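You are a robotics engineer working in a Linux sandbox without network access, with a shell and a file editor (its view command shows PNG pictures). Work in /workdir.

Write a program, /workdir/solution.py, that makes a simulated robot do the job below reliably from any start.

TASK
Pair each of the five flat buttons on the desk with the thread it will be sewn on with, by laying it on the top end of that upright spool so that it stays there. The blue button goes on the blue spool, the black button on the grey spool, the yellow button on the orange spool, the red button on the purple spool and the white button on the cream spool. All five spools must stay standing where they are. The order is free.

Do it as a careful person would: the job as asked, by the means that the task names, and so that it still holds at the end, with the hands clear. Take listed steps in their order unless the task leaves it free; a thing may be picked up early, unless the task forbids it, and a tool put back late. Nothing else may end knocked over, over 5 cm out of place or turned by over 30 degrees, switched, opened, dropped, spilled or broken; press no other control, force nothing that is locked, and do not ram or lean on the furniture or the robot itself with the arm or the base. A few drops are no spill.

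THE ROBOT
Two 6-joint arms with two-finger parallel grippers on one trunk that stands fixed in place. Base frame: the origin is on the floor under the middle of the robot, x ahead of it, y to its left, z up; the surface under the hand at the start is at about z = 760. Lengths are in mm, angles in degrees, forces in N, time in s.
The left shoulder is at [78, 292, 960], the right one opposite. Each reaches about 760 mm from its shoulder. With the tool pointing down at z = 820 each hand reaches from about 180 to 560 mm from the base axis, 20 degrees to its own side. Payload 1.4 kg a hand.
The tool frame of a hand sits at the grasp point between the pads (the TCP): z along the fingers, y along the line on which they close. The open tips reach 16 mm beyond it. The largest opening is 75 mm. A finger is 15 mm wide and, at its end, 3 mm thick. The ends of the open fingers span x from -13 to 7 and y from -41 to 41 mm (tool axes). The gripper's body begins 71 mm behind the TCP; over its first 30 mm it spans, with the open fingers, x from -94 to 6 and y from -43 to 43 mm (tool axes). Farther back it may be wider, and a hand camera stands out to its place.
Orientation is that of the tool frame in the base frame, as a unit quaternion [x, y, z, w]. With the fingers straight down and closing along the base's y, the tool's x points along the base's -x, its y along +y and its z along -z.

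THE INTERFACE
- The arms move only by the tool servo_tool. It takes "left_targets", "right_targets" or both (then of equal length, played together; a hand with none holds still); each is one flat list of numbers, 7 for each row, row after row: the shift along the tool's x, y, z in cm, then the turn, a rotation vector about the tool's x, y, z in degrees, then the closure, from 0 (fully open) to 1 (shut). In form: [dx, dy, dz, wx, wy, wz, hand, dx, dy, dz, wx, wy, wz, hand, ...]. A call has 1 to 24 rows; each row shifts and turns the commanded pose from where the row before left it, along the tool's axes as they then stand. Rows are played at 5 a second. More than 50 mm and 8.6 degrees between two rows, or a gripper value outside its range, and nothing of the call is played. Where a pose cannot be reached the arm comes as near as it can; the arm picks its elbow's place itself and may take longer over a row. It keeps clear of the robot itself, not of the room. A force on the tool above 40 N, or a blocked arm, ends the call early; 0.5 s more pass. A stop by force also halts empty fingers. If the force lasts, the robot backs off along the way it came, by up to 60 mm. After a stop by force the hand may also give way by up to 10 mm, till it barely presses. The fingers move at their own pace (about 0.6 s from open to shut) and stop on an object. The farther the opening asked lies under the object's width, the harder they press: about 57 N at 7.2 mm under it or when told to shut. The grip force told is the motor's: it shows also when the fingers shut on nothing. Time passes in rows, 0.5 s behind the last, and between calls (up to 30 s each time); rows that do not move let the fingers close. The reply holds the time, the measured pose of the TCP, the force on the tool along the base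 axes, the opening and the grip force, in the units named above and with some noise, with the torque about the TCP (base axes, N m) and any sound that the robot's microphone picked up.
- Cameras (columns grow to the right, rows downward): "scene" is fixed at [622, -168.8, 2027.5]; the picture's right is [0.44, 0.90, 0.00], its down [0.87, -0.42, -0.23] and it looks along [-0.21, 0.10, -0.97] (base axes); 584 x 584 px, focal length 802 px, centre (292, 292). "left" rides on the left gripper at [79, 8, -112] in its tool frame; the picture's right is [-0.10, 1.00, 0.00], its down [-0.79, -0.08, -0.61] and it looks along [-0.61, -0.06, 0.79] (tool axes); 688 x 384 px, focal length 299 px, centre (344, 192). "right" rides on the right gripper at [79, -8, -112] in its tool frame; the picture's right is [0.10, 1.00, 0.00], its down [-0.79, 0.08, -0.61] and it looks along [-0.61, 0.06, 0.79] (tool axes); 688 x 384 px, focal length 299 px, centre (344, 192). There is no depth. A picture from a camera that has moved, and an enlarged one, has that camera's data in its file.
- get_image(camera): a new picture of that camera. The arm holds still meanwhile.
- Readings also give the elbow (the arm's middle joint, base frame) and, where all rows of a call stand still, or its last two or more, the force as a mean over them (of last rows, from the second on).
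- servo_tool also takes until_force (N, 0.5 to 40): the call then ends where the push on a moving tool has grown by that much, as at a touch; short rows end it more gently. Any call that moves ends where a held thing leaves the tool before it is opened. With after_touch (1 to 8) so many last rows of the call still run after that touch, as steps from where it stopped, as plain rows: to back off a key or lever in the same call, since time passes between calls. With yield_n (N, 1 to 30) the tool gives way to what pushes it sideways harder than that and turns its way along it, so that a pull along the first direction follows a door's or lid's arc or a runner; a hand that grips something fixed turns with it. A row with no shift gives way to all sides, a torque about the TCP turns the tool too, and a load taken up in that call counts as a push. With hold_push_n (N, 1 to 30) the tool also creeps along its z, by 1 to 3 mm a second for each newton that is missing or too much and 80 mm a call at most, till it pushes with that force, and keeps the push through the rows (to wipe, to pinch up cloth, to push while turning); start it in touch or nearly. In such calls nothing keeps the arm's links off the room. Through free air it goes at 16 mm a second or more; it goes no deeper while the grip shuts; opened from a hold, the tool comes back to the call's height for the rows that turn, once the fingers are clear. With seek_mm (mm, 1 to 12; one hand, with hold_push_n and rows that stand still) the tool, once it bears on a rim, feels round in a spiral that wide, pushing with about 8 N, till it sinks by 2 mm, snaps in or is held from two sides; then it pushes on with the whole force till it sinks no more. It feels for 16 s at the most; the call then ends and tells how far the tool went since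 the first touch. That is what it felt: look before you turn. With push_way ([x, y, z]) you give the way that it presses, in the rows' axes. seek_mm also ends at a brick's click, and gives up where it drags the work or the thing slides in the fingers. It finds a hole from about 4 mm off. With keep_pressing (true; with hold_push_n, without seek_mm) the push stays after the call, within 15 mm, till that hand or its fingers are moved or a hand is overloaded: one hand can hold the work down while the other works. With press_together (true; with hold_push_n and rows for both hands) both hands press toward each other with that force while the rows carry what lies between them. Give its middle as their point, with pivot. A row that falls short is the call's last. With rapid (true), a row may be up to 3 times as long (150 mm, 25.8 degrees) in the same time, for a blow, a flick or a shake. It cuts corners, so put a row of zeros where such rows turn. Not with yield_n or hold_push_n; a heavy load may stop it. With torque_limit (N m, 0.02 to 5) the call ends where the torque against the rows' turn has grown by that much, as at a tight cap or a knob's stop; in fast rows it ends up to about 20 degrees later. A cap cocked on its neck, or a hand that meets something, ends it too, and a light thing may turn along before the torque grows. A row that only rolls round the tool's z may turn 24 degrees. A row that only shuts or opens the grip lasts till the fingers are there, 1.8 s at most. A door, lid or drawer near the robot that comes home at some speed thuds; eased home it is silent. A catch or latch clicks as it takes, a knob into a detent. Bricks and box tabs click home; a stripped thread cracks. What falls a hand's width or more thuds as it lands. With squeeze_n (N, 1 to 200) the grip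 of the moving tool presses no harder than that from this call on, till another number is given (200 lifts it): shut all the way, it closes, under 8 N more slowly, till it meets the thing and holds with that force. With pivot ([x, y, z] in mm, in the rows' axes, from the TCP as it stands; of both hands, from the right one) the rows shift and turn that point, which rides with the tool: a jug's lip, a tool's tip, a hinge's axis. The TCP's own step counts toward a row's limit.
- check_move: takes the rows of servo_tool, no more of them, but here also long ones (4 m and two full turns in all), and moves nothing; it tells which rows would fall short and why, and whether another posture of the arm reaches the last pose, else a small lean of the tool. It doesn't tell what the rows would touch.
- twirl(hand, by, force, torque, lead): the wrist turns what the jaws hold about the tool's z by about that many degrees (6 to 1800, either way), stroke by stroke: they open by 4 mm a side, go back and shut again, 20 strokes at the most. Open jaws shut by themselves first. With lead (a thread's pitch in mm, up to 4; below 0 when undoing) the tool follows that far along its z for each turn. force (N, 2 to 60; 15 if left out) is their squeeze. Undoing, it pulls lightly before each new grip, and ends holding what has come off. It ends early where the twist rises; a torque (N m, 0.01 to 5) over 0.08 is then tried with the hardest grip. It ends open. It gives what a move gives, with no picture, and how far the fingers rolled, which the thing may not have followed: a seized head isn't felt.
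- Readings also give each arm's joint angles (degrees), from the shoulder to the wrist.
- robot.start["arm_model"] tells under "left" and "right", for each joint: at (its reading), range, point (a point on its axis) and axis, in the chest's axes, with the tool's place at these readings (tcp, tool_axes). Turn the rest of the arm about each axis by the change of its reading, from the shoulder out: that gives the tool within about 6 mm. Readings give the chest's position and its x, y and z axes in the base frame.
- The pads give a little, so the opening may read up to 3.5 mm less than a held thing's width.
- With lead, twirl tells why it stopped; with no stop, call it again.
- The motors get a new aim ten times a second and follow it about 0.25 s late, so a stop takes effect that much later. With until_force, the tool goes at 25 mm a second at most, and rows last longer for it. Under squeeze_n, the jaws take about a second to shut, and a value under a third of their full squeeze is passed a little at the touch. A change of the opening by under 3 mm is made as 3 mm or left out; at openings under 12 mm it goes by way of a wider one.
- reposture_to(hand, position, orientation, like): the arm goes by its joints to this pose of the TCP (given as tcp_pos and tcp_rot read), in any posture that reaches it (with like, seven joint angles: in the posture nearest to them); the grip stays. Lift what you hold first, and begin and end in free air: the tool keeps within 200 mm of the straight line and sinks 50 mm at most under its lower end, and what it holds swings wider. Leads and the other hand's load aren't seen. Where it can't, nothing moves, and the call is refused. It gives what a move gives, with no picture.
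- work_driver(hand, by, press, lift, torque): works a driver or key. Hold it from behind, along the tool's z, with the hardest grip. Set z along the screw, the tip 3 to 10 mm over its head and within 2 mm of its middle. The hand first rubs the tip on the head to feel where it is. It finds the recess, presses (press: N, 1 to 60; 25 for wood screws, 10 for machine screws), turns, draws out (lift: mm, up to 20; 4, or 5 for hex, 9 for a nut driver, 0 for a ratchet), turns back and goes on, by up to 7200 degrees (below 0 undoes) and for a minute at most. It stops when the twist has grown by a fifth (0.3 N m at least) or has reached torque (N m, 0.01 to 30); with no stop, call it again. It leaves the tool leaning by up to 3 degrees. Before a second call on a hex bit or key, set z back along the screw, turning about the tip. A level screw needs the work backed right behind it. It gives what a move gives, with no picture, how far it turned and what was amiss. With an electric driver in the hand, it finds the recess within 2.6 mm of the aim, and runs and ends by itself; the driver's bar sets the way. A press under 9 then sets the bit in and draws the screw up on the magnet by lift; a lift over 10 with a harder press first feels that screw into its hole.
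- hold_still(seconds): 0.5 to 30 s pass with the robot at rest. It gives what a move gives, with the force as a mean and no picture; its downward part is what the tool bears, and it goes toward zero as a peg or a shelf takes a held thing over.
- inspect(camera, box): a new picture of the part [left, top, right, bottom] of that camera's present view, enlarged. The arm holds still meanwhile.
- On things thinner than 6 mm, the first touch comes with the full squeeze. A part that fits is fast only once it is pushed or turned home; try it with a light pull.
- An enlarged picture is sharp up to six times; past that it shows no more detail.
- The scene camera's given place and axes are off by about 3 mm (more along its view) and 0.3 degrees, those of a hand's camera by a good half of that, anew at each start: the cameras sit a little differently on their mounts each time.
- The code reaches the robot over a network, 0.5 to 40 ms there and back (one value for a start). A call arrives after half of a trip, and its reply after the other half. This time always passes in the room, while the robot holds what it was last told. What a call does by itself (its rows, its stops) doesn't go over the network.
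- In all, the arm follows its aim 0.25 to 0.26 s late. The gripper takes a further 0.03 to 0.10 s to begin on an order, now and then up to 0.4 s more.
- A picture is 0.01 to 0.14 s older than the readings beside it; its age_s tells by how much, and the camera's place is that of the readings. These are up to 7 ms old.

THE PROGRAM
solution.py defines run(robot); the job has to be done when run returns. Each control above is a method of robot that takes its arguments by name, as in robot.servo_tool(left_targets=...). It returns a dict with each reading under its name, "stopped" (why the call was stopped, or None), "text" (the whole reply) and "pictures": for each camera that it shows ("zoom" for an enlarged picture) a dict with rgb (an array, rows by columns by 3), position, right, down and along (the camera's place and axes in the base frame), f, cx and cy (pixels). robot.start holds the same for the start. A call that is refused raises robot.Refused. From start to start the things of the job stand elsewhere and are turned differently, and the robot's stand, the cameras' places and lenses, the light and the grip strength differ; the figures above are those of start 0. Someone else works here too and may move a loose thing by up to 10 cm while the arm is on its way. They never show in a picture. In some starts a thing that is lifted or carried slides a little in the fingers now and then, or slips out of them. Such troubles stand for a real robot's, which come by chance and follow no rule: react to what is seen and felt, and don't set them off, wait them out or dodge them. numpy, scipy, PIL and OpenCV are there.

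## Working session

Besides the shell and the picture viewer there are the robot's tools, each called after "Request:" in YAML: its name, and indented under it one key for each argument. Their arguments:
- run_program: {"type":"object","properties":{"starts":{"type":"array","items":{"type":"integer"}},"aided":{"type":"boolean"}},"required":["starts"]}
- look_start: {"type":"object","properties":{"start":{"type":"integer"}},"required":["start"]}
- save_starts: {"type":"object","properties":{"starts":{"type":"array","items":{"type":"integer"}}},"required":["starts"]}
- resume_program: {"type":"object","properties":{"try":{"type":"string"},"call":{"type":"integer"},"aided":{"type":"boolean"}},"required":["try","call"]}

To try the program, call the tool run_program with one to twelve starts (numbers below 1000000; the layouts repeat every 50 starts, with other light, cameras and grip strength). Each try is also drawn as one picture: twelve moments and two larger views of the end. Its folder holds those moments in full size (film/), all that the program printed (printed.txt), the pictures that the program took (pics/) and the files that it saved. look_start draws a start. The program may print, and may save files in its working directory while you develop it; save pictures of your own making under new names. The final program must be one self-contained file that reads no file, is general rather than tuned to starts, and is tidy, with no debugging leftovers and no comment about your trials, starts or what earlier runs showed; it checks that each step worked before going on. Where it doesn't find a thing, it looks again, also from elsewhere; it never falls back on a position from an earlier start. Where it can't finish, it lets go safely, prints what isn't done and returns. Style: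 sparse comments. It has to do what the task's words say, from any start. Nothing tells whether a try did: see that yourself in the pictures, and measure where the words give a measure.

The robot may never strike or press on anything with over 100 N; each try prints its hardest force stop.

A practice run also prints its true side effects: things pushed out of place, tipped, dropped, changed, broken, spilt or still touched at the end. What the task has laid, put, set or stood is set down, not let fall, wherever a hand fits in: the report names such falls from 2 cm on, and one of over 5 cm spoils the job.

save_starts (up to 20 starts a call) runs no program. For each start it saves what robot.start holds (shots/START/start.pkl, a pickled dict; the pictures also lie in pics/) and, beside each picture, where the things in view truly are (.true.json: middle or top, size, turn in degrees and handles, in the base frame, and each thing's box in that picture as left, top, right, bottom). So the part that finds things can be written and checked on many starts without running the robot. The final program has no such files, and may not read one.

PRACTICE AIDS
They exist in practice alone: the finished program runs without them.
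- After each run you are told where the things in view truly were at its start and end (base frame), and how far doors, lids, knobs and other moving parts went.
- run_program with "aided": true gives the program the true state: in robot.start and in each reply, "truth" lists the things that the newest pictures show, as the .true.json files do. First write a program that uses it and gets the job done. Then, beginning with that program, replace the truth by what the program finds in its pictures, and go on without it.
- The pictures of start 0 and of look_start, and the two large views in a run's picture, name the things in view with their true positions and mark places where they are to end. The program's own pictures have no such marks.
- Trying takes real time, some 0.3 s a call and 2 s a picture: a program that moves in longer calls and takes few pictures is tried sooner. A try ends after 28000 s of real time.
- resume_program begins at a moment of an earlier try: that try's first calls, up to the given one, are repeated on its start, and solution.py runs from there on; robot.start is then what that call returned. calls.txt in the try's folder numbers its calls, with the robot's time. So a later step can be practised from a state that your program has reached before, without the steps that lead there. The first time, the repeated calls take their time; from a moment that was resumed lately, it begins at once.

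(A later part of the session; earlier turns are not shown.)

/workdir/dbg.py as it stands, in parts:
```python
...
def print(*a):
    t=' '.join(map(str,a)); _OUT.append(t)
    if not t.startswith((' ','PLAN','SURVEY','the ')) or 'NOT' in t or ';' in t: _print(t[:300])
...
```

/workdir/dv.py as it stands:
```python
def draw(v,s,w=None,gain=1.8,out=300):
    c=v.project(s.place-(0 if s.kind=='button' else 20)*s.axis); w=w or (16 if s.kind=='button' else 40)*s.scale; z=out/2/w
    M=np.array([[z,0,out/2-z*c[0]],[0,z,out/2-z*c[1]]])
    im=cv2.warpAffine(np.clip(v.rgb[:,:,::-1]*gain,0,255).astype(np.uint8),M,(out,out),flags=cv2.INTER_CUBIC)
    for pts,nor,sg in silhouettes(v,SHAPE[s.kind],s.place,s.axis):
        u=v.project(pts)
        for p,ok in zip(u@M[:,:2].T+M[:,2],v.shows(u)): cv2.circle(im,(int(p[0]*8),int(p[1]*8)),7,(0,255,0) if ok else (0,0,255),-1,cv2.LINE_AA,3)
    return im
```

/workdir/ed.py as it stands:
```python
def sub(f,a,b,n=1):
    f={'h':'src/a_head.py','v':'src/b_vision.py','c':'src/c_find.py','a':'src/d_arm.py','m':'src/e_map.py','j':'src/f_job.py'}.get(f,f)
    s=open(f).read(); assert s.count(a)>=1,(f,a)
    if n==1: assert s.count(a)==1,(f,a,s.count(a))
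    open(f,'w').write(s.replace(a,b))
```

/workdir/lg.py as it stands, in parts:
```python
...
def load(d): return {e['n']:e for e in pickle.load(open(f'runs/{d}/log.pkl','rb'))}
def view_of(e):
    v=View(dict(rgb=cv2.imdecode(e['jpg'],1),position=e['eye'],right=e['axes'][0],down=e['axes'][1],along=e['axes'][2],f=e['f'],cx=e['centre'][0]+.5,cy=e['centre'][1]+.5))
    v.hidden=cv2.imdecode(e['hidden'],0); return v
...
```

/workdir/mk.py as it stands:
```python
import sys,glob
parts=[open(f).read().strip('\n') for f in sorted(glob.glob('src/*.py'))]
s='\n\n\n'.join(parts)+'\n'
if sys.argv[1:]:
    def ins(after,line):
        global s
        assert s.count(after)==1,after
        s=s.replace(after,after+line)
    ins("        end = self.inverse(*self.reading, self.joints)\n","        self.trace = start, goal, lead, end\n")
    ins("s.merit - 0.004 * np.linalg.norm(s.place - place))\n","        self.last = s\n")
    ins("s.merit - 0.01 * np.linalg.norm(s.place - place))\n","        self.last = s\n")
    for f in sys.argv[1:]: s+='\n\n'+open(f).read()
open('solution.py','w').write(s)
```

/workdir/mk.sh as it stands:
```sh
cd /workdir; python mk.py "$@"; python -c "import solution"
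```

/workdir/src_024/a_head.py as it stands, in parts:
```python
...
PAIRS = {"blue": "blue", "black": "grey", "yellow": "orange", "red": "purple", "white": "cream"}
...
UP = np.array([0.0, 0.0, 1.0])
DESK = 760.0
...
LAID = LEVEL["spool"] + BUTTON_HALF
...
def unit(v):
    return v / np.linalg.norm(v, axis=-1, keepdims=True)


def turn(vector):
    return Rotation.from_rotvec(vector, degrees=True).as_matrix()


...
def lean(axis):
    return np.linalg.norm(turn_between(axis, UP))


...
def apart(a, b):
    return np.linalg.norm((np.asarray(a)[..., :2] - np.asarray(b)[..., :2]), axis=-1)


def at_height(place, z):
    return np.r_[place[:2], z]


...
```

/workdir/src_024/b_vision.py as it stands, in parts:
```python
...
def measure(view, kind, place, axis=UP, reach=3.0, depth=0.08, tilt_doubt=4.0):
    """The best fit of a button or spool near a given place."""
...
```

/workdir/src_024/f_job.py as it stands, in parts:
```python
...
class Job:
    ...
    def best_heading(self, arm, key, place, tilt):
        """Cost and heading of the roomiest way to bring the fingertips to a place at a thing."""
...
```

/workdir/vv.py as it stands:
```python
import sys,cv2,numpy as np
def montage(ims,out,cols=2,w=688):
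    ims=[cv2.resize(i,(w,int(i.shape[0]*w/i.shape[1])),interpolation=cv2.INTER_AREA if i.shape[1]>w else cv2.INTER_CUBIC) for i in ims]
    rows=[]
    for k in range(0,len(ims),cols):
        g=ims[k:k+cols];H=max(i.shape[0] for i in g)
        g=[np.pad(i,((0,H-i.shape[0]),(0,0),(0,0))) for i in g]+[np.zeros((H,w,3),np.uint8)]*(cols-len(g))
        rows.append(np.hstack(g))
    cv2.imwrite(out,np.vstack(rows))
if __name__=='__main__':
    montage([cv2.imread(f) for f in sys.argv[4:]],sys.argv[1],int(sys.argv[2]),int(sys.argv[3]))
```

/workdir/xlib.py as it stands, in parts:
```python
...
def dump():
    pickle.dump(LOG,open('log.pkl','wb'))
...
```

```bash
cd /workdir && cat > t35.py <<'E'
from lg import *
import os
out=[]
for f in sorted(glob.glob('runs/*/log.pkl')):
    if int(f[5:8])<13: continue
    for e in pickle.load(open(f,'rb')):
        a=e['args']
        if len(a)==2 and a[1]>=80 and e['held'] is not None and abs(a[0][2]-796)<0.01:
            ks=[k for k,p in e['places'].items() if k[0]=='spool' and apart(p,a[0])<0.01]
            if ks and ks[0][1] in('cream','grey'):
                e=dict(e,key=ks[0],run=f[5:-8]); e.pop('truth'); out.append(e)
pickle.dump(out,open('spoolviews.pkl','wb')); print(len(out))
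E
python t35.py; cat > t36.py <<'E'
from lg import *
from multiprocessing import Pool
variant=sys.argv[1]
if variant!='base': exec(open(f'var_{variant}.py').read())
E=pickle.load(open('spoolviews.pkl','rb'))
def one(i):
    e=E[i]; v=view_of(e); p=e['places'][e['key']]; r=[]
    for off in (0,(-1)**i*32,(-1)**i*14):
        g=p+off*unit(v.axes[0]*[1,1,0])
        fits=[measure(v,'spool',g,reach=q,depth=q/200) for q in (2.5,9)[:1 if off else 2]]
        s=max(fits,key=lambda s:s.merit-0.004*np.linalg.norm(s.place-g))
        ray=unit(p-v.eye); d=s.place-p
        r.append(np.r_[s.support,s.visible,s.merit,d@v.axes[0],d@v.axes[1],d@ray,lean(s.axis),s.sound])
    return r
with Pool(2) as P: R=np.array(P.map(one,range(len(E)),8))
np.save(f'sp_{variant}.npy',R)
E
cat > t37.py <<'E'
import numpy as np,sys,pickle
np.set_printoptions(suppress=True,precision=2,linewidth=200)
E=pickle.load(open('spoolviews.pkl','rb')); cream=np.array([e['key'][1]=='cream' for e in E])
for v in sys.argv[1:]:
    R=np.load(f'sp_{v}.npy'); T=R[:,0]; hid=T[:,4]<0.35
    for nm,m in (('cream hidden',cream&hid),('cream open',cream&~hid),('grey hidden',~cream&hid),('grey open',~cream&~hid)):
        t=T[m]; print(v,nm,len(t),'thread pct',np.percentile(t[:,2],[0,2,10,50]),'shoulder',np.percentile(t[:,3],[0,2,10,50]),'mean',t[:,9:12].mean(0),'sd',t[:,9:12].std(0),'unsound',int((t[:,13]==0).sum()))
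    for k in (1,2):
        F=R[:,k]; F=F[np.abs(F[:,9])>4]
        print(v,'false',k,len(F),'thread',np.percentile(F[:,2],[50,90,98,100]),'shoulder',np.percentile(F[:,3],[50,90,98,100]),'mix',np.percentile(2*F[:,2]+F[:,3],[90,98,100])/3,'sound',F[:,13].sum())
    print(v,'true mix',np.sort(2*T[:,2]+T[:,3])[:10]/3)
E
time OMP_NUM_THREADS=1 OPENBLAS_NUM_THREADS=1 python t36.py base; python t37.py base
```

```text
398
base cream hidden 51 thread pct [0.43 0.51 0.66 0.81] shoulder [0.33 0.53 0.81 0.94] mean [-0.07 -0.2   1.09] sd [0.94 0.45 1.51] unsound 3
base cream open 139 thread pct [0.55 0.57 0.69 0.84] shoulder [0.55 0.59 0.69 0.88] mean [-0.06  0.01 -0.09] sd [0.7  0.49 0.93] unsound 0
base grey hidden 68 thread pct [0.75 0.81 0.96 1.  ] shoulder [0.   0.   0.87 0.94] mean [ 0.04  0.12 -0.39] sd [0.72 0.33 0.51] unsound 0
base grey open 140 thread pct [0.79 0.81 0.96 0.99] shoulder [0.35 0.56 0.68 0.82] mean [ 0.15  0.04 -0.21] sd [0.61 0.33 0.48] unsound 0
base false 1 398 thread [0.07 0.19 0.27 0.4 ] shoulder [0.09 0.25 0.35 0.44] mix [0.2  0.28 0.4 ] sound 0.0
base false 2 398 thread [0.08 0.19 0.27 0.46] shoulder [0.14 0.3  0.39 0.55] mix [0.22 0.28 0.47] sound 0.0
base true mix [0.6  0.6  0.61 0.62 0.64 0.64 0.64 0.65 0.66 0.66]
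real	1m16.841s
user	2m23.285s
sys	0m7.838s
```

```bash
cd /workdir && python - <<'E'
from ed import sub
sub('v','''        return self.visible[2] > 0.3 and self.support[2] > 0.55 and (self.support[0] > 0.5 or self.visible[0] < 0.5)''',
'''        core, _, thread, shoulder = self.support
        # Pale thread can fade into the desk on one side, so a clear shoulder makes up for it.
        return (self.visible[2] > 0.3 and thread > (0.36 if shoulder > 0.7 else 0.55)
                and (core > 0.5 or self.visible[0] < 0.5))''')
E
sh mk.sh; OMP_NUM_THREADS=1 OPENBLAS_NUM_THREADS=1 python t36.py base; python t37.py base; md5sum solution.py; rm -rf src_027; cp -r src src_027
```

```text
base cream hidden 51 thread pct [0.43 0.51 0.66 0.81] shoulder [0.33 0.53 0.81 0.94] mean [-0.07 -0.2   1.09] sd [0.94 0.45 1.51] unsound 0
base cream open 139 thread pct [0.55 0.57 0.69 0.84] shoulder [0.55 0.59 0.69 0.88] mean [-0.06  0.01 -0.09] sd [0.7  0.49 0.93] unsound 0
base grey hidden 68 thread pct [0.75 0.81 0.96 1.  ] shoulder [0.   0.   0.87 0.94] mean [ 0.04  0.12 -0.39] sd [0.72 0.33 0.51] unsound 0
base grey open 140 thread pct [0.79 0.81 0.96 0.99] shoulder [0.35 0.56 0.68 0.82] mean [ 0.15  0.04 -0.21] sd [0.61 0.33 0.48] unsound 0
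base false 1 398 thread [0.07 0.19 0.27 0.4 ] shoulder [0.09 0.25 0.35 0.44] mix [0.2  0.28 0.4 ] sound 0.0
base false 2 398 thread [0.08 0.19 0.27 0.46] shoulder [0.14 0.3  0.39 0.55] mix [0.22 0.28 0.47] sound 0.0
base true mix [0.6  0.6  0.61 0.62 0.64 0.64 0.64 0.65 0.66 0.66]
05f955b320fd64a9b1e55c5a39266e8b  solution.py
```

Request:
run_program:
  starts: [161,165,122,123,124,125,126,127,128,129,130,131]

```text
start 161: the program ran to its end; ended at 313 s after 316 calls; force stops 0; side effects: none; picture: runs/027_start161/film.png
truly, at the start (base frame, mm): button middle [301.0, -269.0, 762.0], turned 23.0 degrees; thread spool middle [476.0, -248.0, 789.0], turned 109.0 degrees; button middle [375.0, -166.0, 762.0], turned -175.0 degrees; thread spool middle [486.0, -158.0, 789.0], turned 141.0 degrees; button middle [313.0, -108.0, 762.0], turned 136.0 degrees; thread spool middle [498.0, -69.0, 789.0], turned -54.0 degrees; button middle [292.0, 105.0, 762.0], turned 134.0 degrees; thread spool middle [398.0, 134.0, 789.0], turned 132.0 degrees; button middle [348.0, 278.0, 762.0], turned 106.0 degrees; thread spool middle [412.0, 249.0, 789.0], turned 157.0 degrees; threaded needle middle [540.0, -153.0, 760.0], turned -9.0 degrees; sewing thread middle [585.0, -318.0, 760.0]; pair of shorts middle [667.0, -96.0, 766.0], its own corners [[589.0, 37.0, 761.0], [575.0, 41.0, 761.0], [605.0, -321.0, 762.0], [555.0, -198.0, 762.0]], 56% lying open; wrist strap middle [576.0, -480.0, 762.0]; charging cable plug middle [625.0, -498.0, 763.0], turned -54.0 degrees; thread spool middle [802.0, -268.0, 772.0], turned -16.0 degrees
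truly, at the end (base frame, mm): button middle [477.0, -248.0, 820.0], turned 23.0 degrees; thread spool middle [476.0, -248.0, 789.0], turned 109.0 degrees; button middle [485.0, -158.0, 820.0], turned -177.0 degrees; thread spool middle [486.0, -158.0, 789.0], turned 141.0 degrees; button middle [498.0, -69.0, 820.0], turned 130.0 degrees; thread spool middle [498.0, -69.0, 789.0], turned -54.0 degrees; button middle [398.0, 136.0, 820.0], turned 143.0 degrees; thread spool middle [398.0, 134.0, 789.0], turned 132.0 degrees; button middle [412.0, 249.0, 820.0], turned 112.0 degrees; thread spool middle [412.0, 249.0, 789.0], turned 157.0 degrees; wrist strap middle [576.0, -480.0, 762.0]; charging cable plug middle [625.0, -498.0, 763.0], turned -54.0 degrees
blue button: the blue button is not where it was
the blue button lies on the blue spool
the black button lies on the grey spool
the yellow button lies on the orange spool
the red button lies on the purple spool
the white button lies on the cream spool

start 165: the program ran to its end; ended at 324 s after 352 calls; force stops 0; side effects: none; picture: runs/027_start165/film.png
truly, at the start (base frame, mm): button middle [372.0, -347.0, 762.0], turned 0.0 degrees; thread spool middle [508.0, -352.0, 789.0], turned -58.0 degrees; button middle [387.0, -247.0, 762.0], turned -53.0 degrees; thread spool middle [487.0, -232.0, 789.0], turned -2.0 degrees; button middle [442.0, -199.0, 762.0], turned 137.0 degrees; thread spool middle [543.0, -149.0, 789.0], turned 116.0 degrees; button middle [318.0, 28.0, 762.0], turned 170.0 degrees; thread spool middle [515.0, 38.0, 789.0], turned -136.0 degrees; button middle [468.0, 115.0, 762.0], turned 44.0 degrees; thread spool middle [504.0, 175.0, 789.0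], turned 7.0 degrees; sewing thread middle [635.0, -368.0, 760.0]
truly, at the end (base frame, mm): button middle [508.0, -351.0, 820.0], turned 8.0 degrees; thread spool middle [508.0, -352.0, 789.0], turned -58.0 degrees; button middle [486.0, -232.0, 820.0], turned -49.0 degrees; thread spool middle [487.0, -232.0, 789.0], turned -1.0 degrees; button middle [543.0, -149.0, 820.0], turned 163.0 degrees; thread spool middle [543.0, -149.0, 789.0], turned 116.0 degrees; button middle [514.0, 39.0, 820.0], turned 180.0 degrees; thread spool middle [515.0, 38.0, 789.0], turned -136.0 degrees; button middle [505.0, 174.0, 820.0], turned 49.0 degrees; thread spool middle [504.0, 175.0, 789.0], turned 7.0 degrees; wrist strap middle [626.0, -530.0, 762.0]
blue button: the blue button has moved
the blue button lies on the blue spool
the black button lies on the grey spool
the yellow button lies on the orange spool
the red button lies on the purple spool
the white button lies on the cream spool

start 122: the program ran to its end; ended at 284 s after 317 calls; force stops 0; side effects: none; picture: runs/027_start122/film.png
truly, at the start (base frame, mm): button middle [275.0, -224.0, 762.0], turned -36.0 degrees; thread spool middle [386.0, -241.0, 789.0], turned 136.0 degrees; button middle [330.0, -127.0, 762.0], turned 155.0 degrees; thread spool middle [404.0, -162.0, 789.0], turned -134.0 degrees; button middle [297.0, -47.0, 762.0], turned 8.0 degrees; thread spool middle [468.0, -3.0, 789.0], turned 137.0 degrees; button middle [326.0, 149.0, 762.0], turned -100.0 degrees; thread spool middle [451.0, 191.0, 789.0], turned -120.0 degrees; button middle [308.0, 249.0, 762.0], turned -21.0 degrees; thread spool middle [415.0, 286.0, 789.0], turned -172.0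 degrees; sewing thread middle [585.0, -268.0, 760.0]; pair of shorts middle [667.0, -46.0, 766.0], its own corners [[589.0, 87.0, 761.0], [575.0, 91.0, 761.0], [605.0, -271.0, 762.0], [555.0, -148.0, 762.0]], 56% lying open
truly, at the end (base frame, mm): button middle [387.0, -241.0, 820.0], turned -42.0 degrees; thread spool middle [386.0, -241.0, 789.0], turned 136.0 degrees; button middle [404.0, -163.0, 820.0], turned 141.0 degrees; thread spool middle [404.0, -162.0, 789.0], turned -134.0 degrees; button middle [469.0, -4.0, 820.0], turned -6.0 degrees; thread spool middle [468.0, -3.0, 789.0], turned 137.0 degrees; button middle [450.0, 192.0, 820.0], turned -90.0 degrees; thread spool middle [451.0, 191.0, 789.0], turned -120.0 degrees; button middle [414.0, 285.0, 820.0], turned -15.0 degrees; thread spool middle [415.0, 286.0, 789.0], turned -172.0 degrees; wrist strap middle [576.0, -430.0, 762.0]
the blue button lies on the blue spool
the black button lies on the grey spool
the yellow button lies on the orange spool
the red button lies on the purple spool
the white button lies on the cream spool

start 123: the program ran to its end; ended at 318 s after 337 calls; force stops 0; side effects: none; picture: runs/027_start123/film.png
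truly, at the start (base frame, mm): button middle [481.0, -218.0, 762.0], turned 46.0 degrees; thread spool middle [543.0, -199.0, 789.0], turned 29.0 degrees; button middle [405.0, -133.0, 762.0], turned -83.0 degrees; thread spool middle [510.0, -75.0, 789.0], turned -134.0 degrees; button middle [428.0, -48.0, 762.0], turned 102.0 degrees; thread spool middle [583.0, 19.0, 789.0], turned 121.0 degrees; button middle [421.0, 178.0, 762.0], turned 60.0 degrees; thread spool middle [553.0, 137.0, 789.0], turned 66.0 degrees; button middle [450.0, 312.0, 762.0], turned 25.0 degrees; thread spool middle [504.0, 313.0, 789.0], turned -59.0 degrees
truly, at the end (base frame, mm): button middle [543.0, -199.0, 820.0], turned 38.0 degrees; thread spool middle [543.0, -199.0, 789.0], turned 29.0 degrees; button middle [509.0, -75.0, 820.0], turned -83.0 degrees; thread spool middle [510.0, -75.0, 789.0], turned -134.0 degrees; button middle [584.0, 19.0, 820.0], turned 111.0 degrees; thread spool middle [583.0, 19.0, 789.0], turned 121.0 degrees; button middle [553.0, 137.0, 820.0], turned 61.0 degrees; thread spool middle [553.0, 137.0, 789.0], turned 66.0 degrees; button middle [504.0, 312.0, 820.0], turned 26.0 degrees; thread spool middle [504.0, 313.0, 789.0], turned -59.0 degrees
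red button: the red button has moved
the blue button lies on the blue spool
the black button lies on the grey spool
the yellow button lies on the orange spool
the red button lies on the purple spool
the white button lies on the cream spool

start 124: the program ran to its end; ended at 319 s after 345 calls; force stops 0; side effects: none; picture: runs/027_start124/film.png
truly, at the start (base frame, mm): button middle [411.0, -352.0, 762.0], turned -107.0 degrees; thread spool middle [522.0, -265.0, 789.0], turned -25.0 degrees; button middle [376.0, -229.0, 762.0], turned -38.0 degrees; thread spool middle [491.0, -190.0, 789.0], turned -62.0 degrees; button middle [424.0, -150.0, 762.0], turned -135.0 degrees; thread spool middle [538.0, -159.0, 789.0], turned 108.0 degrees; button middle [447.0, 44.0, 762.0], turned -175.0 degrees; thread spool middle [500.0, 30.0, 789.0], turned -90.0 degrees; button middle [471.0, 193.0, 762.0], turned -83.0 degrees; thread spool middle [515.0, 76.0, 789.0], turned 173.0 degrees; sewing thread middle [635.0, -368.0, 760.0]; wrist strap middle [626.0, -530.0, 762.0]
truly, at the end (base frame, mm): button middle [522.0, -265.0, 820.0], turned -99.0 degrees; thread spool middle [522.0, -265.0, 789.0], turned -25.0 degrees; button middle [491.0, -190.0, 820.0], turned -40.0 degrees; thread spool middle [491.0, -190.0, 789.0], turned -62.0 degrees; button middle [540.0, -159.0, 820.0], turned -146.0 degrees; thread spool middle [538.0, -159.0, 789.0], turned 108.0 degrees; button middle [501.0, 30.0, 820.0], turned 164.0 degrees; thread spool middle [500.0, 30.0, 789.0], turned -90.0 degrees; button middle [515.0, 76.0, 820.0], turned -74.0 degrees; thread spool middle [515.0, 76.0, 789.0], turned 173.0 degrees; wrist strap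 middle [626.0, -530.0, 762.0]
the blue button lies on the blue spool
the black button lies on the grey spool
the yellow button lies on the orange spool
the red button lies on the purple spool
the white button lies on the cream spool

start 125: the program ran to its end; ended at 305 s after 307 calls; force stops 0; side effects: none; picture: runs/027_start125/film.png
truly, at the start (base frame, mm): button middle [426.0, -359.0, 762.0], turned 49.0 degrees; thread spool middle [535.0, -318.0, 789.0], turned -82.0 degrees; button middle [421.0, -243.0, 762.0], turned 106.0 degrees; thread spool middle [528.0, -225.0, 789.0], turned -98.0 degrees; button middle [369.0, -163.0, 762.0], turned -7.0 degrees; thread spool middle [530.0, -115.0, 789.0], turned -100.0 degrees; button middle [476.0, 33.0, 762.0], turned -96.0 degrees; thread spool middle [533.0, 24.0, 789.0], turned -174.0 degrees; button middle [407.0, 102.0, 762.0], turned 75.0 degrees; thread spool middle [500.0, 165.0, 789.0], turned -134.0 degrees; sewing thread middle [685.0, -368.0, 760.0]
truly, at the end (base frame, mm): button middle [534.0, -318.0, 820.0], turned 53.0 degrees; thread spool middle [535.0, -318.0, 789.0], turned -82.0 degrees; button middle [527.0, -225.0, 820.0], turned 107.0 degrees; thread spool middle [528.0, -225.0, 789.0], turned -98.0 degrees; button middle [531.0, -115.0, 820.0], turned -9.0 degrees; thread spool middle [530.0, -115.0, 789.0], turned -100.0 degrees; button middle [534.0, 24.0, 820.0], turned -103.0 degrees; thread spool middle [533.0, 24.0, 789.0], turned -174.0 degrees; button middle [499.0, 164.0, 820.0], turned 84.0 degrees; thread spool middle [500.0, 165.0, 789.0], turned -134.0 degrees
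the blue button lies on the blue spool
the black button lies on the grey spool
the yellow button lies on the orange spool
the red button lies on the purple spool
the white button lies on the cream spool

start 126: the program ran to its end; ended at 334 s after 341 calls; force stops 0; side effects: none; picture: runs/027_start126/film.png
truly, at the start (base frame, mm): button middle [407.0, -289.0, 762.0], turned -81.0 degrees; thread spool middle [547.0, -267.0, 789.0], turned -85.0 degrees; button middle [426.0, -198.0, 762.0], turned 97.0 degrees; thread spool middle [533.0, -138.0, 789.0], turned 110.0 degrees; button middle [439.0, -114.0, 762.0], turned 74.0 degrees; thread spool middle [581.0, -17.0, 789.0], turned -100.0 degrees; button middle [392.0, 71.0, 762.0], turned -68.0 degrees; thread spool middle [534.0, 150.0, 789.0], turned 133.0 degrees; button middle [434.0, 197.0, 762.0], turned 83.0 degrees; thread spool middle [505.0, 220.0, 789.0], turned 155.0 degrees; sewing thread middle [685.0, -318.0, 760.0]
truly, at the end (base frame, mm): button middle [547.0, -266.0, 820.0], turned -68.0 degrees; thread spool middle [547.0, -267.0, 789.0], turned -85.0 degrees; button middle [533.0, -138.0, 820.0], turned 99.0 degrees; thread spool middle [533.0, -138.0, 789.0], turned 110.0 degrees; button middle [582.0, -16.0, 820.0], turned 83.0 degrees; thread spool middle [581.0, -17.0, 789.0], turned -100.0 degrees; button middle [534.0, 151.0, 820.0], turned -58.0 degrees; thread spool middle [534.0, 150.0, 789.0], turned 133.0 degrees; button middle [505.0, 221.0, 820.0], turned 87.0 degrees; thread spool middle [505.0, 220.0, 789.0], turned 154.0 degrees
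blue button: the blue button has moved
the blue button lies on the blue spool
the black button lies on the grey spool
the yellow button lies on the orange spool
the red button lies on the purple spool
the white button lies on the cream spool

start 127: the program ran to its end; ended at 300 s after 318 calls; force stops 0; side effects: none; picture: runs/027_start127/film.png
truly, at the start (base frame, mm): button middle [359.0, -327.0, 762.0], turned -126.0 degrees; thread spool middle [515.0, -251.0, 789.0], turned -124.0 degrees; button middle [393.0, -193.0, 762.0], turned 77.0 degrees; thread spool middle [461.0, -166.0, 789.0], turned 144.0 degrees; button middle [432.0, -139.0, 762.0], turned -1.0 degrees; thread spool middle [514.0, -68.0, 789.0], turned 165.0 degrees; button middle [343.0, 85.0, 762.0], turned 74.0 degrees; thread spool middle [449.0, 21.0, 789.0], turned -166.0 degrees; button middle [413.0, 226.0, 762.0], turned -135.0 degrees; thread spool middle [515.0, 190.0, 789.0], turned 105.0 degrees; sewing thread middle [635.0, -318.0, 760.0]; pair of shorts middle [717.0, -96.0, 766.0], its own corners [[639.0, 37.0, 761.0], [625.0, 41.0, 761.0], [655.0, -321.0, 762.0], [605.0, -197.0, 762.0]], 56% lying open; wrist strap middle [626.0, -480.0, 762.0]
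truly, at the end (base frame, mm): button middle [516.0, -250.0, 820.0], turned -120.0 degrees; thread spool middle [515.0, -251.0, 789.0], turned -124.0 degrees; button middle [461.0, -166.0, 820.0], turned 78.0 degrees; thread spool middle [461.0, -166.0, 789.0], turned 144.0 degrees; button middle [514.0, -66.0, 820.0], turned 22.0 degrees; thread spool middle [514.0, -68.0, 789.0], turned 165.0 degrees; button middle [449.0, 21.0, 820.0], turned 75.0 degrees; thread spool middle [449.0, 21.0, 789.0], turned -166.0 degrees; button middle [514.0, 189.0, 820.0], turned -136.0 degrees; thread spool middle [515.0, 190.0, 789.0], turned 105.0 degrees
the blue button lies on the blue spool
the black button lies on the grey spool
the yellow button lies on the orange spool
the red button lies on the purple spool
the white button lies on the cream spool

start 128: the program ran to its end; ended at 332 s after 359 calls; force stops 0; side effects: none; picture: runs/027_start128/film.png
truly, at the start (base frame, mm): button middle [340.0, -292.0, 762.0], turned 150.0 degrees; thread spool middle [487.0, -285.0, 789.0], turned -124.0 degrees; button middle [414.0, -158.0, 762.0], turned 90.0 degrees; thread spool middle [526.0, -148.0, 789.0], turned 110.0 degrees; button middle [383.0, -106.0, 762.0], turned 19.0 degrees; thread spool middle [547.0, -32.0, 789.0], turned 167.0 degrees; button middle [349.0, 136.0, 762.0], turned 23.0 degrees; thread spool middle [488.0, 87.0, 789.0], turned -168.0 degrees; button middle [432.0, 259.0, 762.0], turned 122.0 degrees; thread spool middle [561.0, 225.0, 789.0], turned 3.0 degrees; sewing thread middle [635.0, -318.0, 760.0]; pair of shorts middle [717.0, -96.0, 766.0], its own corners [[639.0, 37.0, 761.0], [625.0, 41.0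, 761.0], [655.0, -321.0, 762.0], [605.0, -198.0, 762.0]], 56% lying open
truly, at the end (base frame, mm): button middle [487.0, -285.0, 820.0], turned 151.0 degrees; thread spool middle [487.0, -285.0, 789.0], turned -124.0 degrees; button middle [524.0, -148.0, 820.0], turned 88.0 degrees; thread spool middle [526.0, -148.0, 789.0], turned 110.0 degrees; button middle [549.0, -32.0, 820.0], turned 17.0 degrees; thread spool middle [547.0, -32.0, 789.0], turned 167.0 degrees; button middle [489.0, 87.0, 820.0], turned 25.0 degrees; thread spool middle [488.0, 87.0, 789.0], turned -168.0 degrees; button middle [561.0, 225.0, 820.0], turned 122.0 degrees; thread spool middle [561.0, 225.0, 789.0], turned 3.0 degrees
truly, parts that move: blue door tag turns from -35 (shut) to 35 (open) degrees: -0 at the start, -0 to -0 on the way, -0 at the end; door key turns from -35 (shut) to 35 (open) degrees: 0 at the start, 0 to 0 on the way, 0 at the end; bead loop turns from -35 (shut) to 35 (open) degrees: 0 at the start, 0 to 0 on the way, 0 at the end
the blue button lies on the blue spool
the black button lies on the grey spool
the yellow button lies on the orange spool
the red button lies on the purple spool
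the white button lies on the cream spool

start 129: the program ran to its end; ended at 307 s after 313 calls; force stops 0; side effects: none; picture: runs/027_start129/film.png
truly, at the start (base frame, mm): button middle [369.0, -292.0, 762.0], turned -159.0 degrees; thread spool middle [477.0, -310.0, 789.0], turned 133.0 degrees; button middle [383.0, -206.0, 762.0], turned -72.0 degrees; thread spool middle [498.0, -185.0, 789.0], turned -32.0 degrees; button middle [352.0, -104.0, 762.0], turned -138.0 degrees; thread spool middle [545.0, -105.0, 789.0], turned 149.0 degrees; button middle [334.0, 64.0, 762.0], turned -150.0 degrees; thread spool middle [498.0, 126.0, 789.0], turned -53.0 degrees; button middle [439.0, 212.0, 762.0], turned 35.0 degrees; thread spool middle [470.0, 213.0, 789.0], turned -16.0 degrees; sewing thread middle [635.0, -318.0, 760.0]
truly, at the end (base frame, mm): button middle [476.0, -310.0, 820.0], turned -160.0 degrees; thread spool middle [477.0, -310.0, 789.0], turned 133.0 degrees; button middle [497.0, -186.0, 820.0], turned -73.0 degrees; thread spool middle [498.0, -185.0, 789.0], turned -32.0 degrees; button middle [545.0, -105.0, 820.0], turned -145.0 degrees; thread spool middle [545.0, -105.0, 789.0], turned 149.0 degrees; button middle [496.0, 127.0, 820.0], turned -139.0 degrees; thread spool middle [498.0, 126.0, 789.0], turned -53.0 degrees; button middle [474.0, 212.0, 820.0], turned 26.0 degrees; thread spool middle [470.0, 213.0, 789.0], turned -16.0 degrees
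the blue button lies on the blue spool
the black button lies on the grey spool
the yellow button lies on the orange spool
the red button lies on the purple spool
the white button lies on the cream spool

start 130: the program ran to its end; ended at 306 s after 331 calls; force stops 0; side effects: none; picture: runs/027_start130/film.png
truly, at the start (base frame, mm): button middle [301.0, -272.0, 762.0], turned 154.0 degrees; thread spool middle [474.0, -181.0, 789.0], turned 164.0 degrees; button middle [360.0, -118.0, 762.0], turned 149.0 degrees; thread spool middle [460.0, -108.0, 789.0], turned 4.0 degrees; button middle [416.0, -65.0, 762.0], turned 74.0 degrees; thread spool middle [515.0, -48.0, 789.0], turned -98.0 degrees; button middle [387.0, 143.0, 762.0], turned -86.0 degrees; thread spool middle [441.0, 146.0, 789.0], turned 116.0 degrees; button middle [332.0, 269.0, 762.0], turned 116.0 degrees; thread spool middle [450.0, 194.0, 789.0], turned -142.0 degrees; sewing thread middle [585.0, -268.0, 760.0]; pair of shorts middle [667.0, -46.0, 766.0], its own corners [[589.0, 87.0, 761.0], [575.0, 91.0, 761.0], [605.0, -271.0, 762.0], [555.0, -148.0, 762.0]], 56% lying open
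truly, at the end (base frame, mm): button middle [474.0, -181.0, 820.0], turned 160.0 degrees; thread spool middle [474.0, -181.0, 789.0], turned 164.0 degrees; button middle [459.0, -108.0, 820.0], turned 145.0 degrees; thread spool middle [460.0, -108.0, 789.0], turned 4.0 degrees; button middle [515.0, -49.0, 820.0], turned 55.0 degrees; thread spool middle [515.0, -48.0, 789.0], turned -98.0 degrees; button middle [441.0, 145.0, 820.0], turned -100.0 degrees; thread spool middle [441.0, 146.0, 789.0], turned 116.0 degrees; button middle [449.0, 193.0, 820.0], turned 128.0 degrees; thread spool middle [450.0, 194.0, 789.0], turned -142.0 degrees; wrist strap middle [576.0, -430.0, 762.0]; charging cable plug middle [625.0, -448.0, 763.0], turned -54.0 degrees
the blue button lies on the blue spool
the black button lies on the grey spool
the yellow button lies on the orange spool
the red button lies on the purple spool
the white button lies on the cream spool

start 131: the program ran to its end; ended at 315 s after 331 calls; force stops 0; side effects: none; picture: runs/027_start131/film.png
truly, at the start (base frame, mm): button middle [408.0, -342.0, 762.0], turned -155.0 degrees; thread spool middle [509.0, -338.0, 789.0], turned -168.0 degrees; button middle [344.0, -227.0, 762.0], turned 25.0 degrees; thread spool middle [511.0, -210.0, 789.0], turned 142.0 degrees; button middle [433.0, -180.0, 762.0], turned -21.0 degrees; thread spool middle [539.0, -129.0, 789.0], turned -107.0 degrees; button middle [363.0, 50.0, 762.0], turned -38.0 degrees; thread spool middle [503.0, 52.0, 789.0], turned 81.0 degrees; button middle [339.0, 179.0, 762.0], turned 154.0 degrees; thread spool middle [489.0, 182.0, 789.0], turned -28.0 degrees; sewing thread middle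 [635.0, -368.0, 760.0]
truly, at the end (base frame, mm): button middle [508.0, -338.0, 820.0], turned -154.0 degrees; thread spool middle [509.0, -338.0, 789.0], turned -168.0 degrees; button middle [511.0, -210.0, 820.0], turned 23.0 degrees; thread spool middle [511.0, -210.0, 789.0], turned 142.0 degrees; button middle [539.0, -130.0, 820.0], turned -19.0 degrees; thread spool middle [539.0, -129.0, 789.0], turned -107.0 degrees; button middle [504.0, 52.0, 820.0], turned -32.0 degrees; thread spool middle [503.0, 52.0, 789.0], turned 81.0 degrees; button middle [489.0, 182.0, 820.0], turned 160.0 degrees; thread spool middle [489.0, 182.0, 789.0], turned -28.0 degrees
the blue button lies on the blue spool
the black button lies on the grey spool
the yellow button lies on the orange spool
the red button lies on the purple spool
the white button lies on the cream spool
```

```bash
cd /workdir && python - <<'E'
import cv2,numpy as np,glob,json,os
fs=[f for f in sorted(glob.glob('runs/027_start129/pics/*_zoom.png')) if json.load(open(f[:-4]+'.json'))['position'][2]<1500][-8:]
ims=[]
for f in fs:
    im=cv2.imread(f); im=np.clip(im*1.5,0,255).astype(np.uint8)[:,152:536]; cv2.putText(im,os.path.basename(f)[:3]+str(np.round(json.load(open(f[:-4]+'.json'))['position'])),(2,14),0,0.5,(255,255,255)); ims.append(im)
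cv2.imwrite('v47b.png',np.vstack([np.hstack(ims[i:i+4]) for i in range(0,len(ims),4)]))
E
```

```text
(no output)
```

View /workdir/v47b.png

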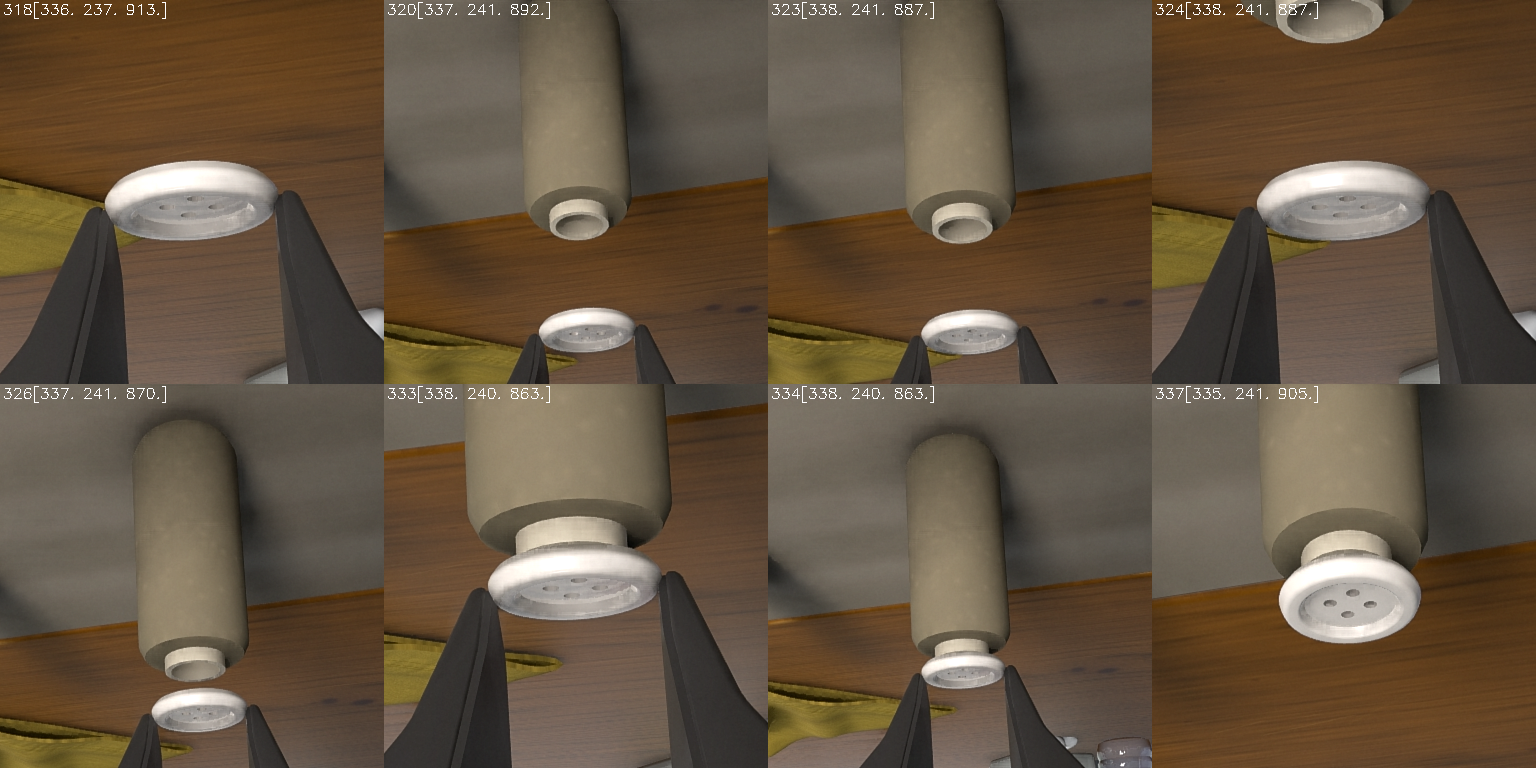

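```bash
cd /workdir && cat > t38.py <<'E'
from lg import *
import re,collections
D=[]
for f in sorted(glob.glob('runs/*/log.pkl')):
    if not int(sys.argv[1])<=int(f[5:8]): continue
    L=pickle.load(open(f,'rb'))
    for a,b in zip(L,L[1:]):
        if a['held'] is not None and b['held'] is None and b['truth'] and len(b['args'])==2 and abs(b['args'][0][2]-LAID)<.01:
            T=b['truth']; T=T['things'] if isinstance(T,dict) else T
            p=b['args'][0]
            bs=[np.array(t['centre']) for t in T if t['name']=='button' and apart(t['centre'],p)<25 and t['centre'][2]>810]
            sp=[np.array(t['centre']) for t in T if t['name']=='thread spool' and apart(t['centre'],p)<25]
            if not bs or not sp: continue
            z=a['rot'][:,2]; y=a['rot'][:,1]; fw=unit(np.cross(y,UP)); tilt=np.degrees(np.arctan2(z@fw,-z[2]))
            name=[k[1] for k,q in a['places'].items() if k[0]=='spool' and apart(q,p)<3][0]
            d=(bs[0]-sp[0])*[1,1,0]
            v=view_of(b); s=measure(v,'button',p,reach=6)
            D.append((tilt,d@fw,d@y,name,f[5:-8]))
A=np.array([d[:3] for d in D])
for lo,hi in((-9,9),(9,15),(15,21),(21,27),(27,33),(33,50)):
    m=(A[:,0]>=lo)&(A[:,0]<hi)
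    if m.any(): print(lo,hi,m.sum(),'mean',A[m,1:].mean(0),'sd',A[m,1:].std(0),'max',np.abs(A[m,1:]).max(0))
for n in PAIRS.values():
    m=np.array([d[3]==n for d in D]); print(n,m.sum(),A[m,1:].mean(0),A[m,1:].std(0))
print([(round(d[0]),round(float(d[1]),1),d[3],d[4]) for d in D if d[0]>27])
E
python t38.py 13
```

```text
-9 9 17 mean [-0.71 -0.11] sd [1.01 0.59] max [2.82 1.01]
9 15 102 mean [-0.29 -0.07] sd [1.03 0.63] max [3.16 1.66]
15 21 36 mean [ 0.08 -0.21] sd [0.78 0.63] max [1.99 1.92]
21 27 24 mean [0.2  0.07] sd [1.   0.73] max [2.11 1.54]
27 33 17 mean [ 0.55 -0.23] sd [1.06 0.84] max [3.16 1.99]
33 50 15 mean [ 1.32 -0.3 ] sd [1.68 0.9 ] max [5.78 1.99]
blue 41 [ 0.16 -0.17] [1.04 0.71]
grey 42 [-0.49 -0.08] [0.74 0.48]
orange 42 [ 0.19 -0.34] [1.48 0.68]
purple 43 [-0.21  0.1 ] [1.18 0.77]
cream 43 [ 0.25 -0.07] [1.03 0.69]
[(29, 3.2, 'orange', '013_start10'), (30, 0.2, 'orange', '013_start15'), (30, 2.0, 'cream', '013_start17'), (42, 5.8, 'orange', '013_start27'), (30, 0.0, 'orange', '013_start7'), (29, 1.9, 'orange', '013_start8'), (30, 0.2, 'purple', '013_start8'), (29, 1.0, 'orange', '015_start26'), (30, 0.0, 'orange', '015_start28'), (36, 1.0, 'blue', '015_start54'), (30, 1.1, 'cream', '015_start54'), (30, -0.1, 'grey', '015_start56'), (42, -0.7, 'purple', '015_start56'), (30, 0.7, 'orange', '015_start66'), (42, 1.0, 'cream', '015_start66'), (42, 4.5, 'orange', '015_start77'), (42, -0.2, 'cream', '015_start79'), (42, 1.1, 'cream', '018_start29'), (30, 0.0, 'cream', '018_start67'), (30, 0.1, 'blue', '019_start60'), (30, 0.9, 'orange', '019_start60'), (42, 0.9, 'blue', '019_start62'), (42, 2.1, 'blue', '019_start72'), (30, -0.2, 'blue', '020_start52'), (30, -1.7, 'orange', '020_start66'), (42, 2.0, 'blue', '020_start66'), (42, -0.0, 'cream', '020_start66'),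 (42, 0.0, 'blue', '020_start70'), (37, 1.2, 'orange', '020_start73'), (36, 0.9, 'blue', '020_start73'), (36, 0.3, 'orange', '023_start47'), (30, 0.0, 'orange', '026_start115')]
```

```bash
cd /workdir && cat > t39.py <<'E'
from lg import *
def things(e):
    T=e['truth']; return T['things'] if isinstance(T,dict) else T
def find(e,name,p,zmin=0):
    c=[np.array(t['centre']) for t in things(e) if t['name']==name and apart(t['centre'],p)<28 and t['centre'][2]>zmin]
    return c[0] if c else None
rows=[]
for f in sorted(glob.glob('runs/*/log.pkl')):
    if not int(sys.argv[1])<=int(f[5:8]): continue
    L=pickle.load(open(f,'rb'))
    for i in range(2,len(L)-1):
        h,a,b=L[i-1],L[i],L[i+1]
        if a['held'] is not None and b['held'] is None and b['truth'] and len(b['args'])==2 and abs(b['args'][0][2]-LAID)<.01 and len(h['args'])==2 and h['args'][1]==48:
            z=a['rot'][:,2]; y=a['rot'][:,1]; fw=unit(np.cross(y,UP)); tilt=np.degrees(np.arctan2(z@fw,-z[2]))
            if tilt<float(sys.argv[2]): continue
            p=b['args'][0]; sp=find(b,'thread spool',p); b0=find(a,'button',p,810); b1=find(b,'button',p,810)
            if sp is None or b0 is None or b1 is None: continue
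            key=[k for k,q in a['places'].items() if k[0]=='spool' and apart(q,p)<3][0]
            held=a['tcp']+a['rot']@a['held'][0]; ax=a['rot']@a['held'][1]
            vs=view_of(a); s=measure(vs,'spool',a['places'][key],reach=2.5,depth=0.0125)
            vh=view_of(h); m=max([measure(vh,'button',held,turn(q*y)@ax,9,0.05,8) for q in (0,-5,5)],key=lambda s:s.merit)
            ray=unit(held-vh.eye)
            # first fit in the grip
            j=i
            while L[j-1]['held'] is not None: j-=1
            rows.append((tilt,(b0-sp)@fw,b0[2]-820,(b1-sp)@fw,(held-s.place)@fw,(held-s.place)[2]-1.9,(m.place-held)@ray,(s.place-a['places'][key])@ray,a['held'][0][0],a['held'][0][2],(a['held'][0]-L[j]['held'][0])@(a['rot'].T@ray),lean(ax),m.merit))
            print(f[5:-8].ljust(13),key[1].ljust(6),np.array(rows[-1]).round(1))
print('tilt trueFw trueUp afterFw | believedFw believedUp | heldfit-held spoolfit-map | heldx heldz drift lean merit')
pickle.dump(rows,open('rel.pkl','wb'))
E
python t39.py 13 27
```

```text
013_start10   orange [29.   1.9  1.   3.2  1.3  2.   1.5 -2.2  5.9 13.2 -1.4  5.6  0.5]
013_start15   orange [29.9  0.   1.   0.2 -0.4  2.   5.2  0.4  3.8 16.4  1.3  0.8  0.6]
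013_start17   cream  [30.   2.   0.   2.   0.9  0.7 -1.4 -0.6  5.2 14.5 -0.7  0.3  0.5]
013_start27   orange [42.3  5.8  0.   5.8  1.   1.6  9.1 -0.2  6.6 14.1 -0.9  0.5  0.5]
013_start7    orange [29.8  0.   0.   0.  -1.3  1.1  3.4  0.1  6.3 14.1 -0.7  1.6  0.6]
013_start8    orange [29.1  1.9  1.   1.9  0.1  1.8  3.  -0.6  5.5 13.7 -0.7  6.7  0.6]
013_start8    purple [29.9  0.2  0.   0.2 -0.9  1.   1.8  0.3  6.  14.5 -1.1  0.6  0.6]
015_start26   orange [28.8  1.   0.   1.  -0.9  1.3  3.2  0.1  5.  14.5 -0.8  5.2  0.6]
015_start28   orange [30.   0.   1.   0.   0.1  1.   7.3  0.   2.8 16.9  1.7  3.3  0.6]
015_start54   blue   [35.9  1.   0.   1.  -1.3  1.  -0.2  0.1  7.3 14.  -0.5  0.2  0.6]
015_start54   cream  [29.9  1.1  0.   1.1  0.8  0.6 -3.7 -0.5  2.1 16.5  1.4  0.5  0.5]
015_start56   grey   [30.  -0.1  1.  -0.1  0.3  1.2 -0.4 -0.5  5.5 15.2  2.4  0.1  0.6]
015_start56   purple [41.6 -0.7  0.  -0.7 -0.7  0.4 -3.4  0.2  5.3 15.  -1.1  1.4  0.6]
015_start66   orange [29.6  0.7  0.   0.7 -0.9  0.9  3.9 -0.3  4.6 14.8 -0.8  1.8  0.6]
015_start66   cream  [41.8  0.   0.   1.  -1.5  0.6 -0.4 -0.2  6.4 13.4 -1.8  1.1  0.7]
015_start77   orange [42.1  4.5  0.   4.5  0.5  1.6  1.7 -0.1  5.8 13.4 -1.9  1.6  0.5]
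015_start79   cream  [42.3 -0.2  2.  -0.2  1.   1.4 -3.2 -0.3  5.2 16.1  1.2  1.7  0.6]
018_start29   cream  [42.   1.1  2.   1.1  0.2  2.3 -2.  -0.1  6.2 14.4 -0.6  1.1  0.6]
018_start67   cream  [29.7  0.   1.   0.   0.   1.4 -2.2 -0.7  6.4 14.8  0.6  0.3  0.6]
019_start60   blue   [30.   0.   2.   0.1  0.5  1.9  1.4  0.1  4.2 16.9  1.1  1.1  0.6]
019_start60   orange [30.3  0.9  1.   0.9 -0.1  1.9  8.2  1.2  3.3 16.2  2.1  3.8  0.6]
019_start62   blue   [42.3  0.9  0.   0.9 -0.   0.5 -2.5 -0.1  5.4 15.5  1.4  0.2  0.7]
019_start72   blue   [42.   1.1  0.   2.1  0.1  0.7 -2.5 -0.5  8.2 12.9 -3.2  0.6  0.6]
020_start52   blue   [30.4 -0.2  0.  -0.2  0.1  0.3  0.3 -0.3  5.  15.6 -0.1  1.5  0.6]
020_start66   orange [29.7 -1.7  3.  -1.7 -0.7  2.3  0.4  0.1  4.2 16.7  2.1  1.7  0.6]
020_start66   blue   [41.8  1.9  0.   2.  -0.4  0.8 -1.9 -0.1  6.5 14.2  0.1  0.8  0.6]
020_start66   cream  [42.  -0.   0.  -0.   0.9  0.2 -2.9 -0.3  3.4 16.8  0.2  1.6  0.6]
020_start70   blue   [41.9  1.   1.   0.   0.2  1.1 -2.  -0.8  6.2 14.6 -0.   0.1  0.7]
020_start73   orange [36.8  3.5  0.   1.2 -0.7  0.9  1.7  2.3  5.4 14.4  1.   0.4  0.5]
020_start73   blue   [36.   0.9  0.   0.9  0.1  0.5 -2.2  0.5  6.7 14.6 -0.3  0.2  0.6]
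023_start47   orange [36.2  0.   2.   0.3 -0.5  2.  -3.  -0.1  5.6 15.   0.1  0.1  0.6]
026_start115  orange [29.9  0.   0.   0.  -0.8  0.6  3.8 -0.4  4.6 15.4  0.5  1.3  0.5]
tilt trueFw trueUp afterFw | believedFw believedUp | heldfit-held spoolfit-map | heldx heldz drift lean merit
```

```bash
cd /workdir && cat > inj3.py <<'E'


# ---- force steep leans
_plan3=Job.plan
def plan(self,name,arms):
    r=_plan3(self,name,arms)
    k=(list(PAIRS).index(name)+int(self.desk.places['spool','blue'][0]))%3
    for tilt in ((42,36,30) if k else (36,42,30)):
        c,h=self.best_heading(r[0],('button',name),at_height(self.desk.places['button',name],DESK),tilt)
        if c<60 and self.best_heading(r[0],('spool',PAIRS[name]),self.desk.places['spool',PAIRS[name]],tilt)[0]<30:
            print('PLAN',name,r[0].side,tilt,round(h)); return r[0],tilt,h
    return r
Job.plan=plan
E
sh mk.sh dbg.py inj3.py
```

```text
(no output)
```

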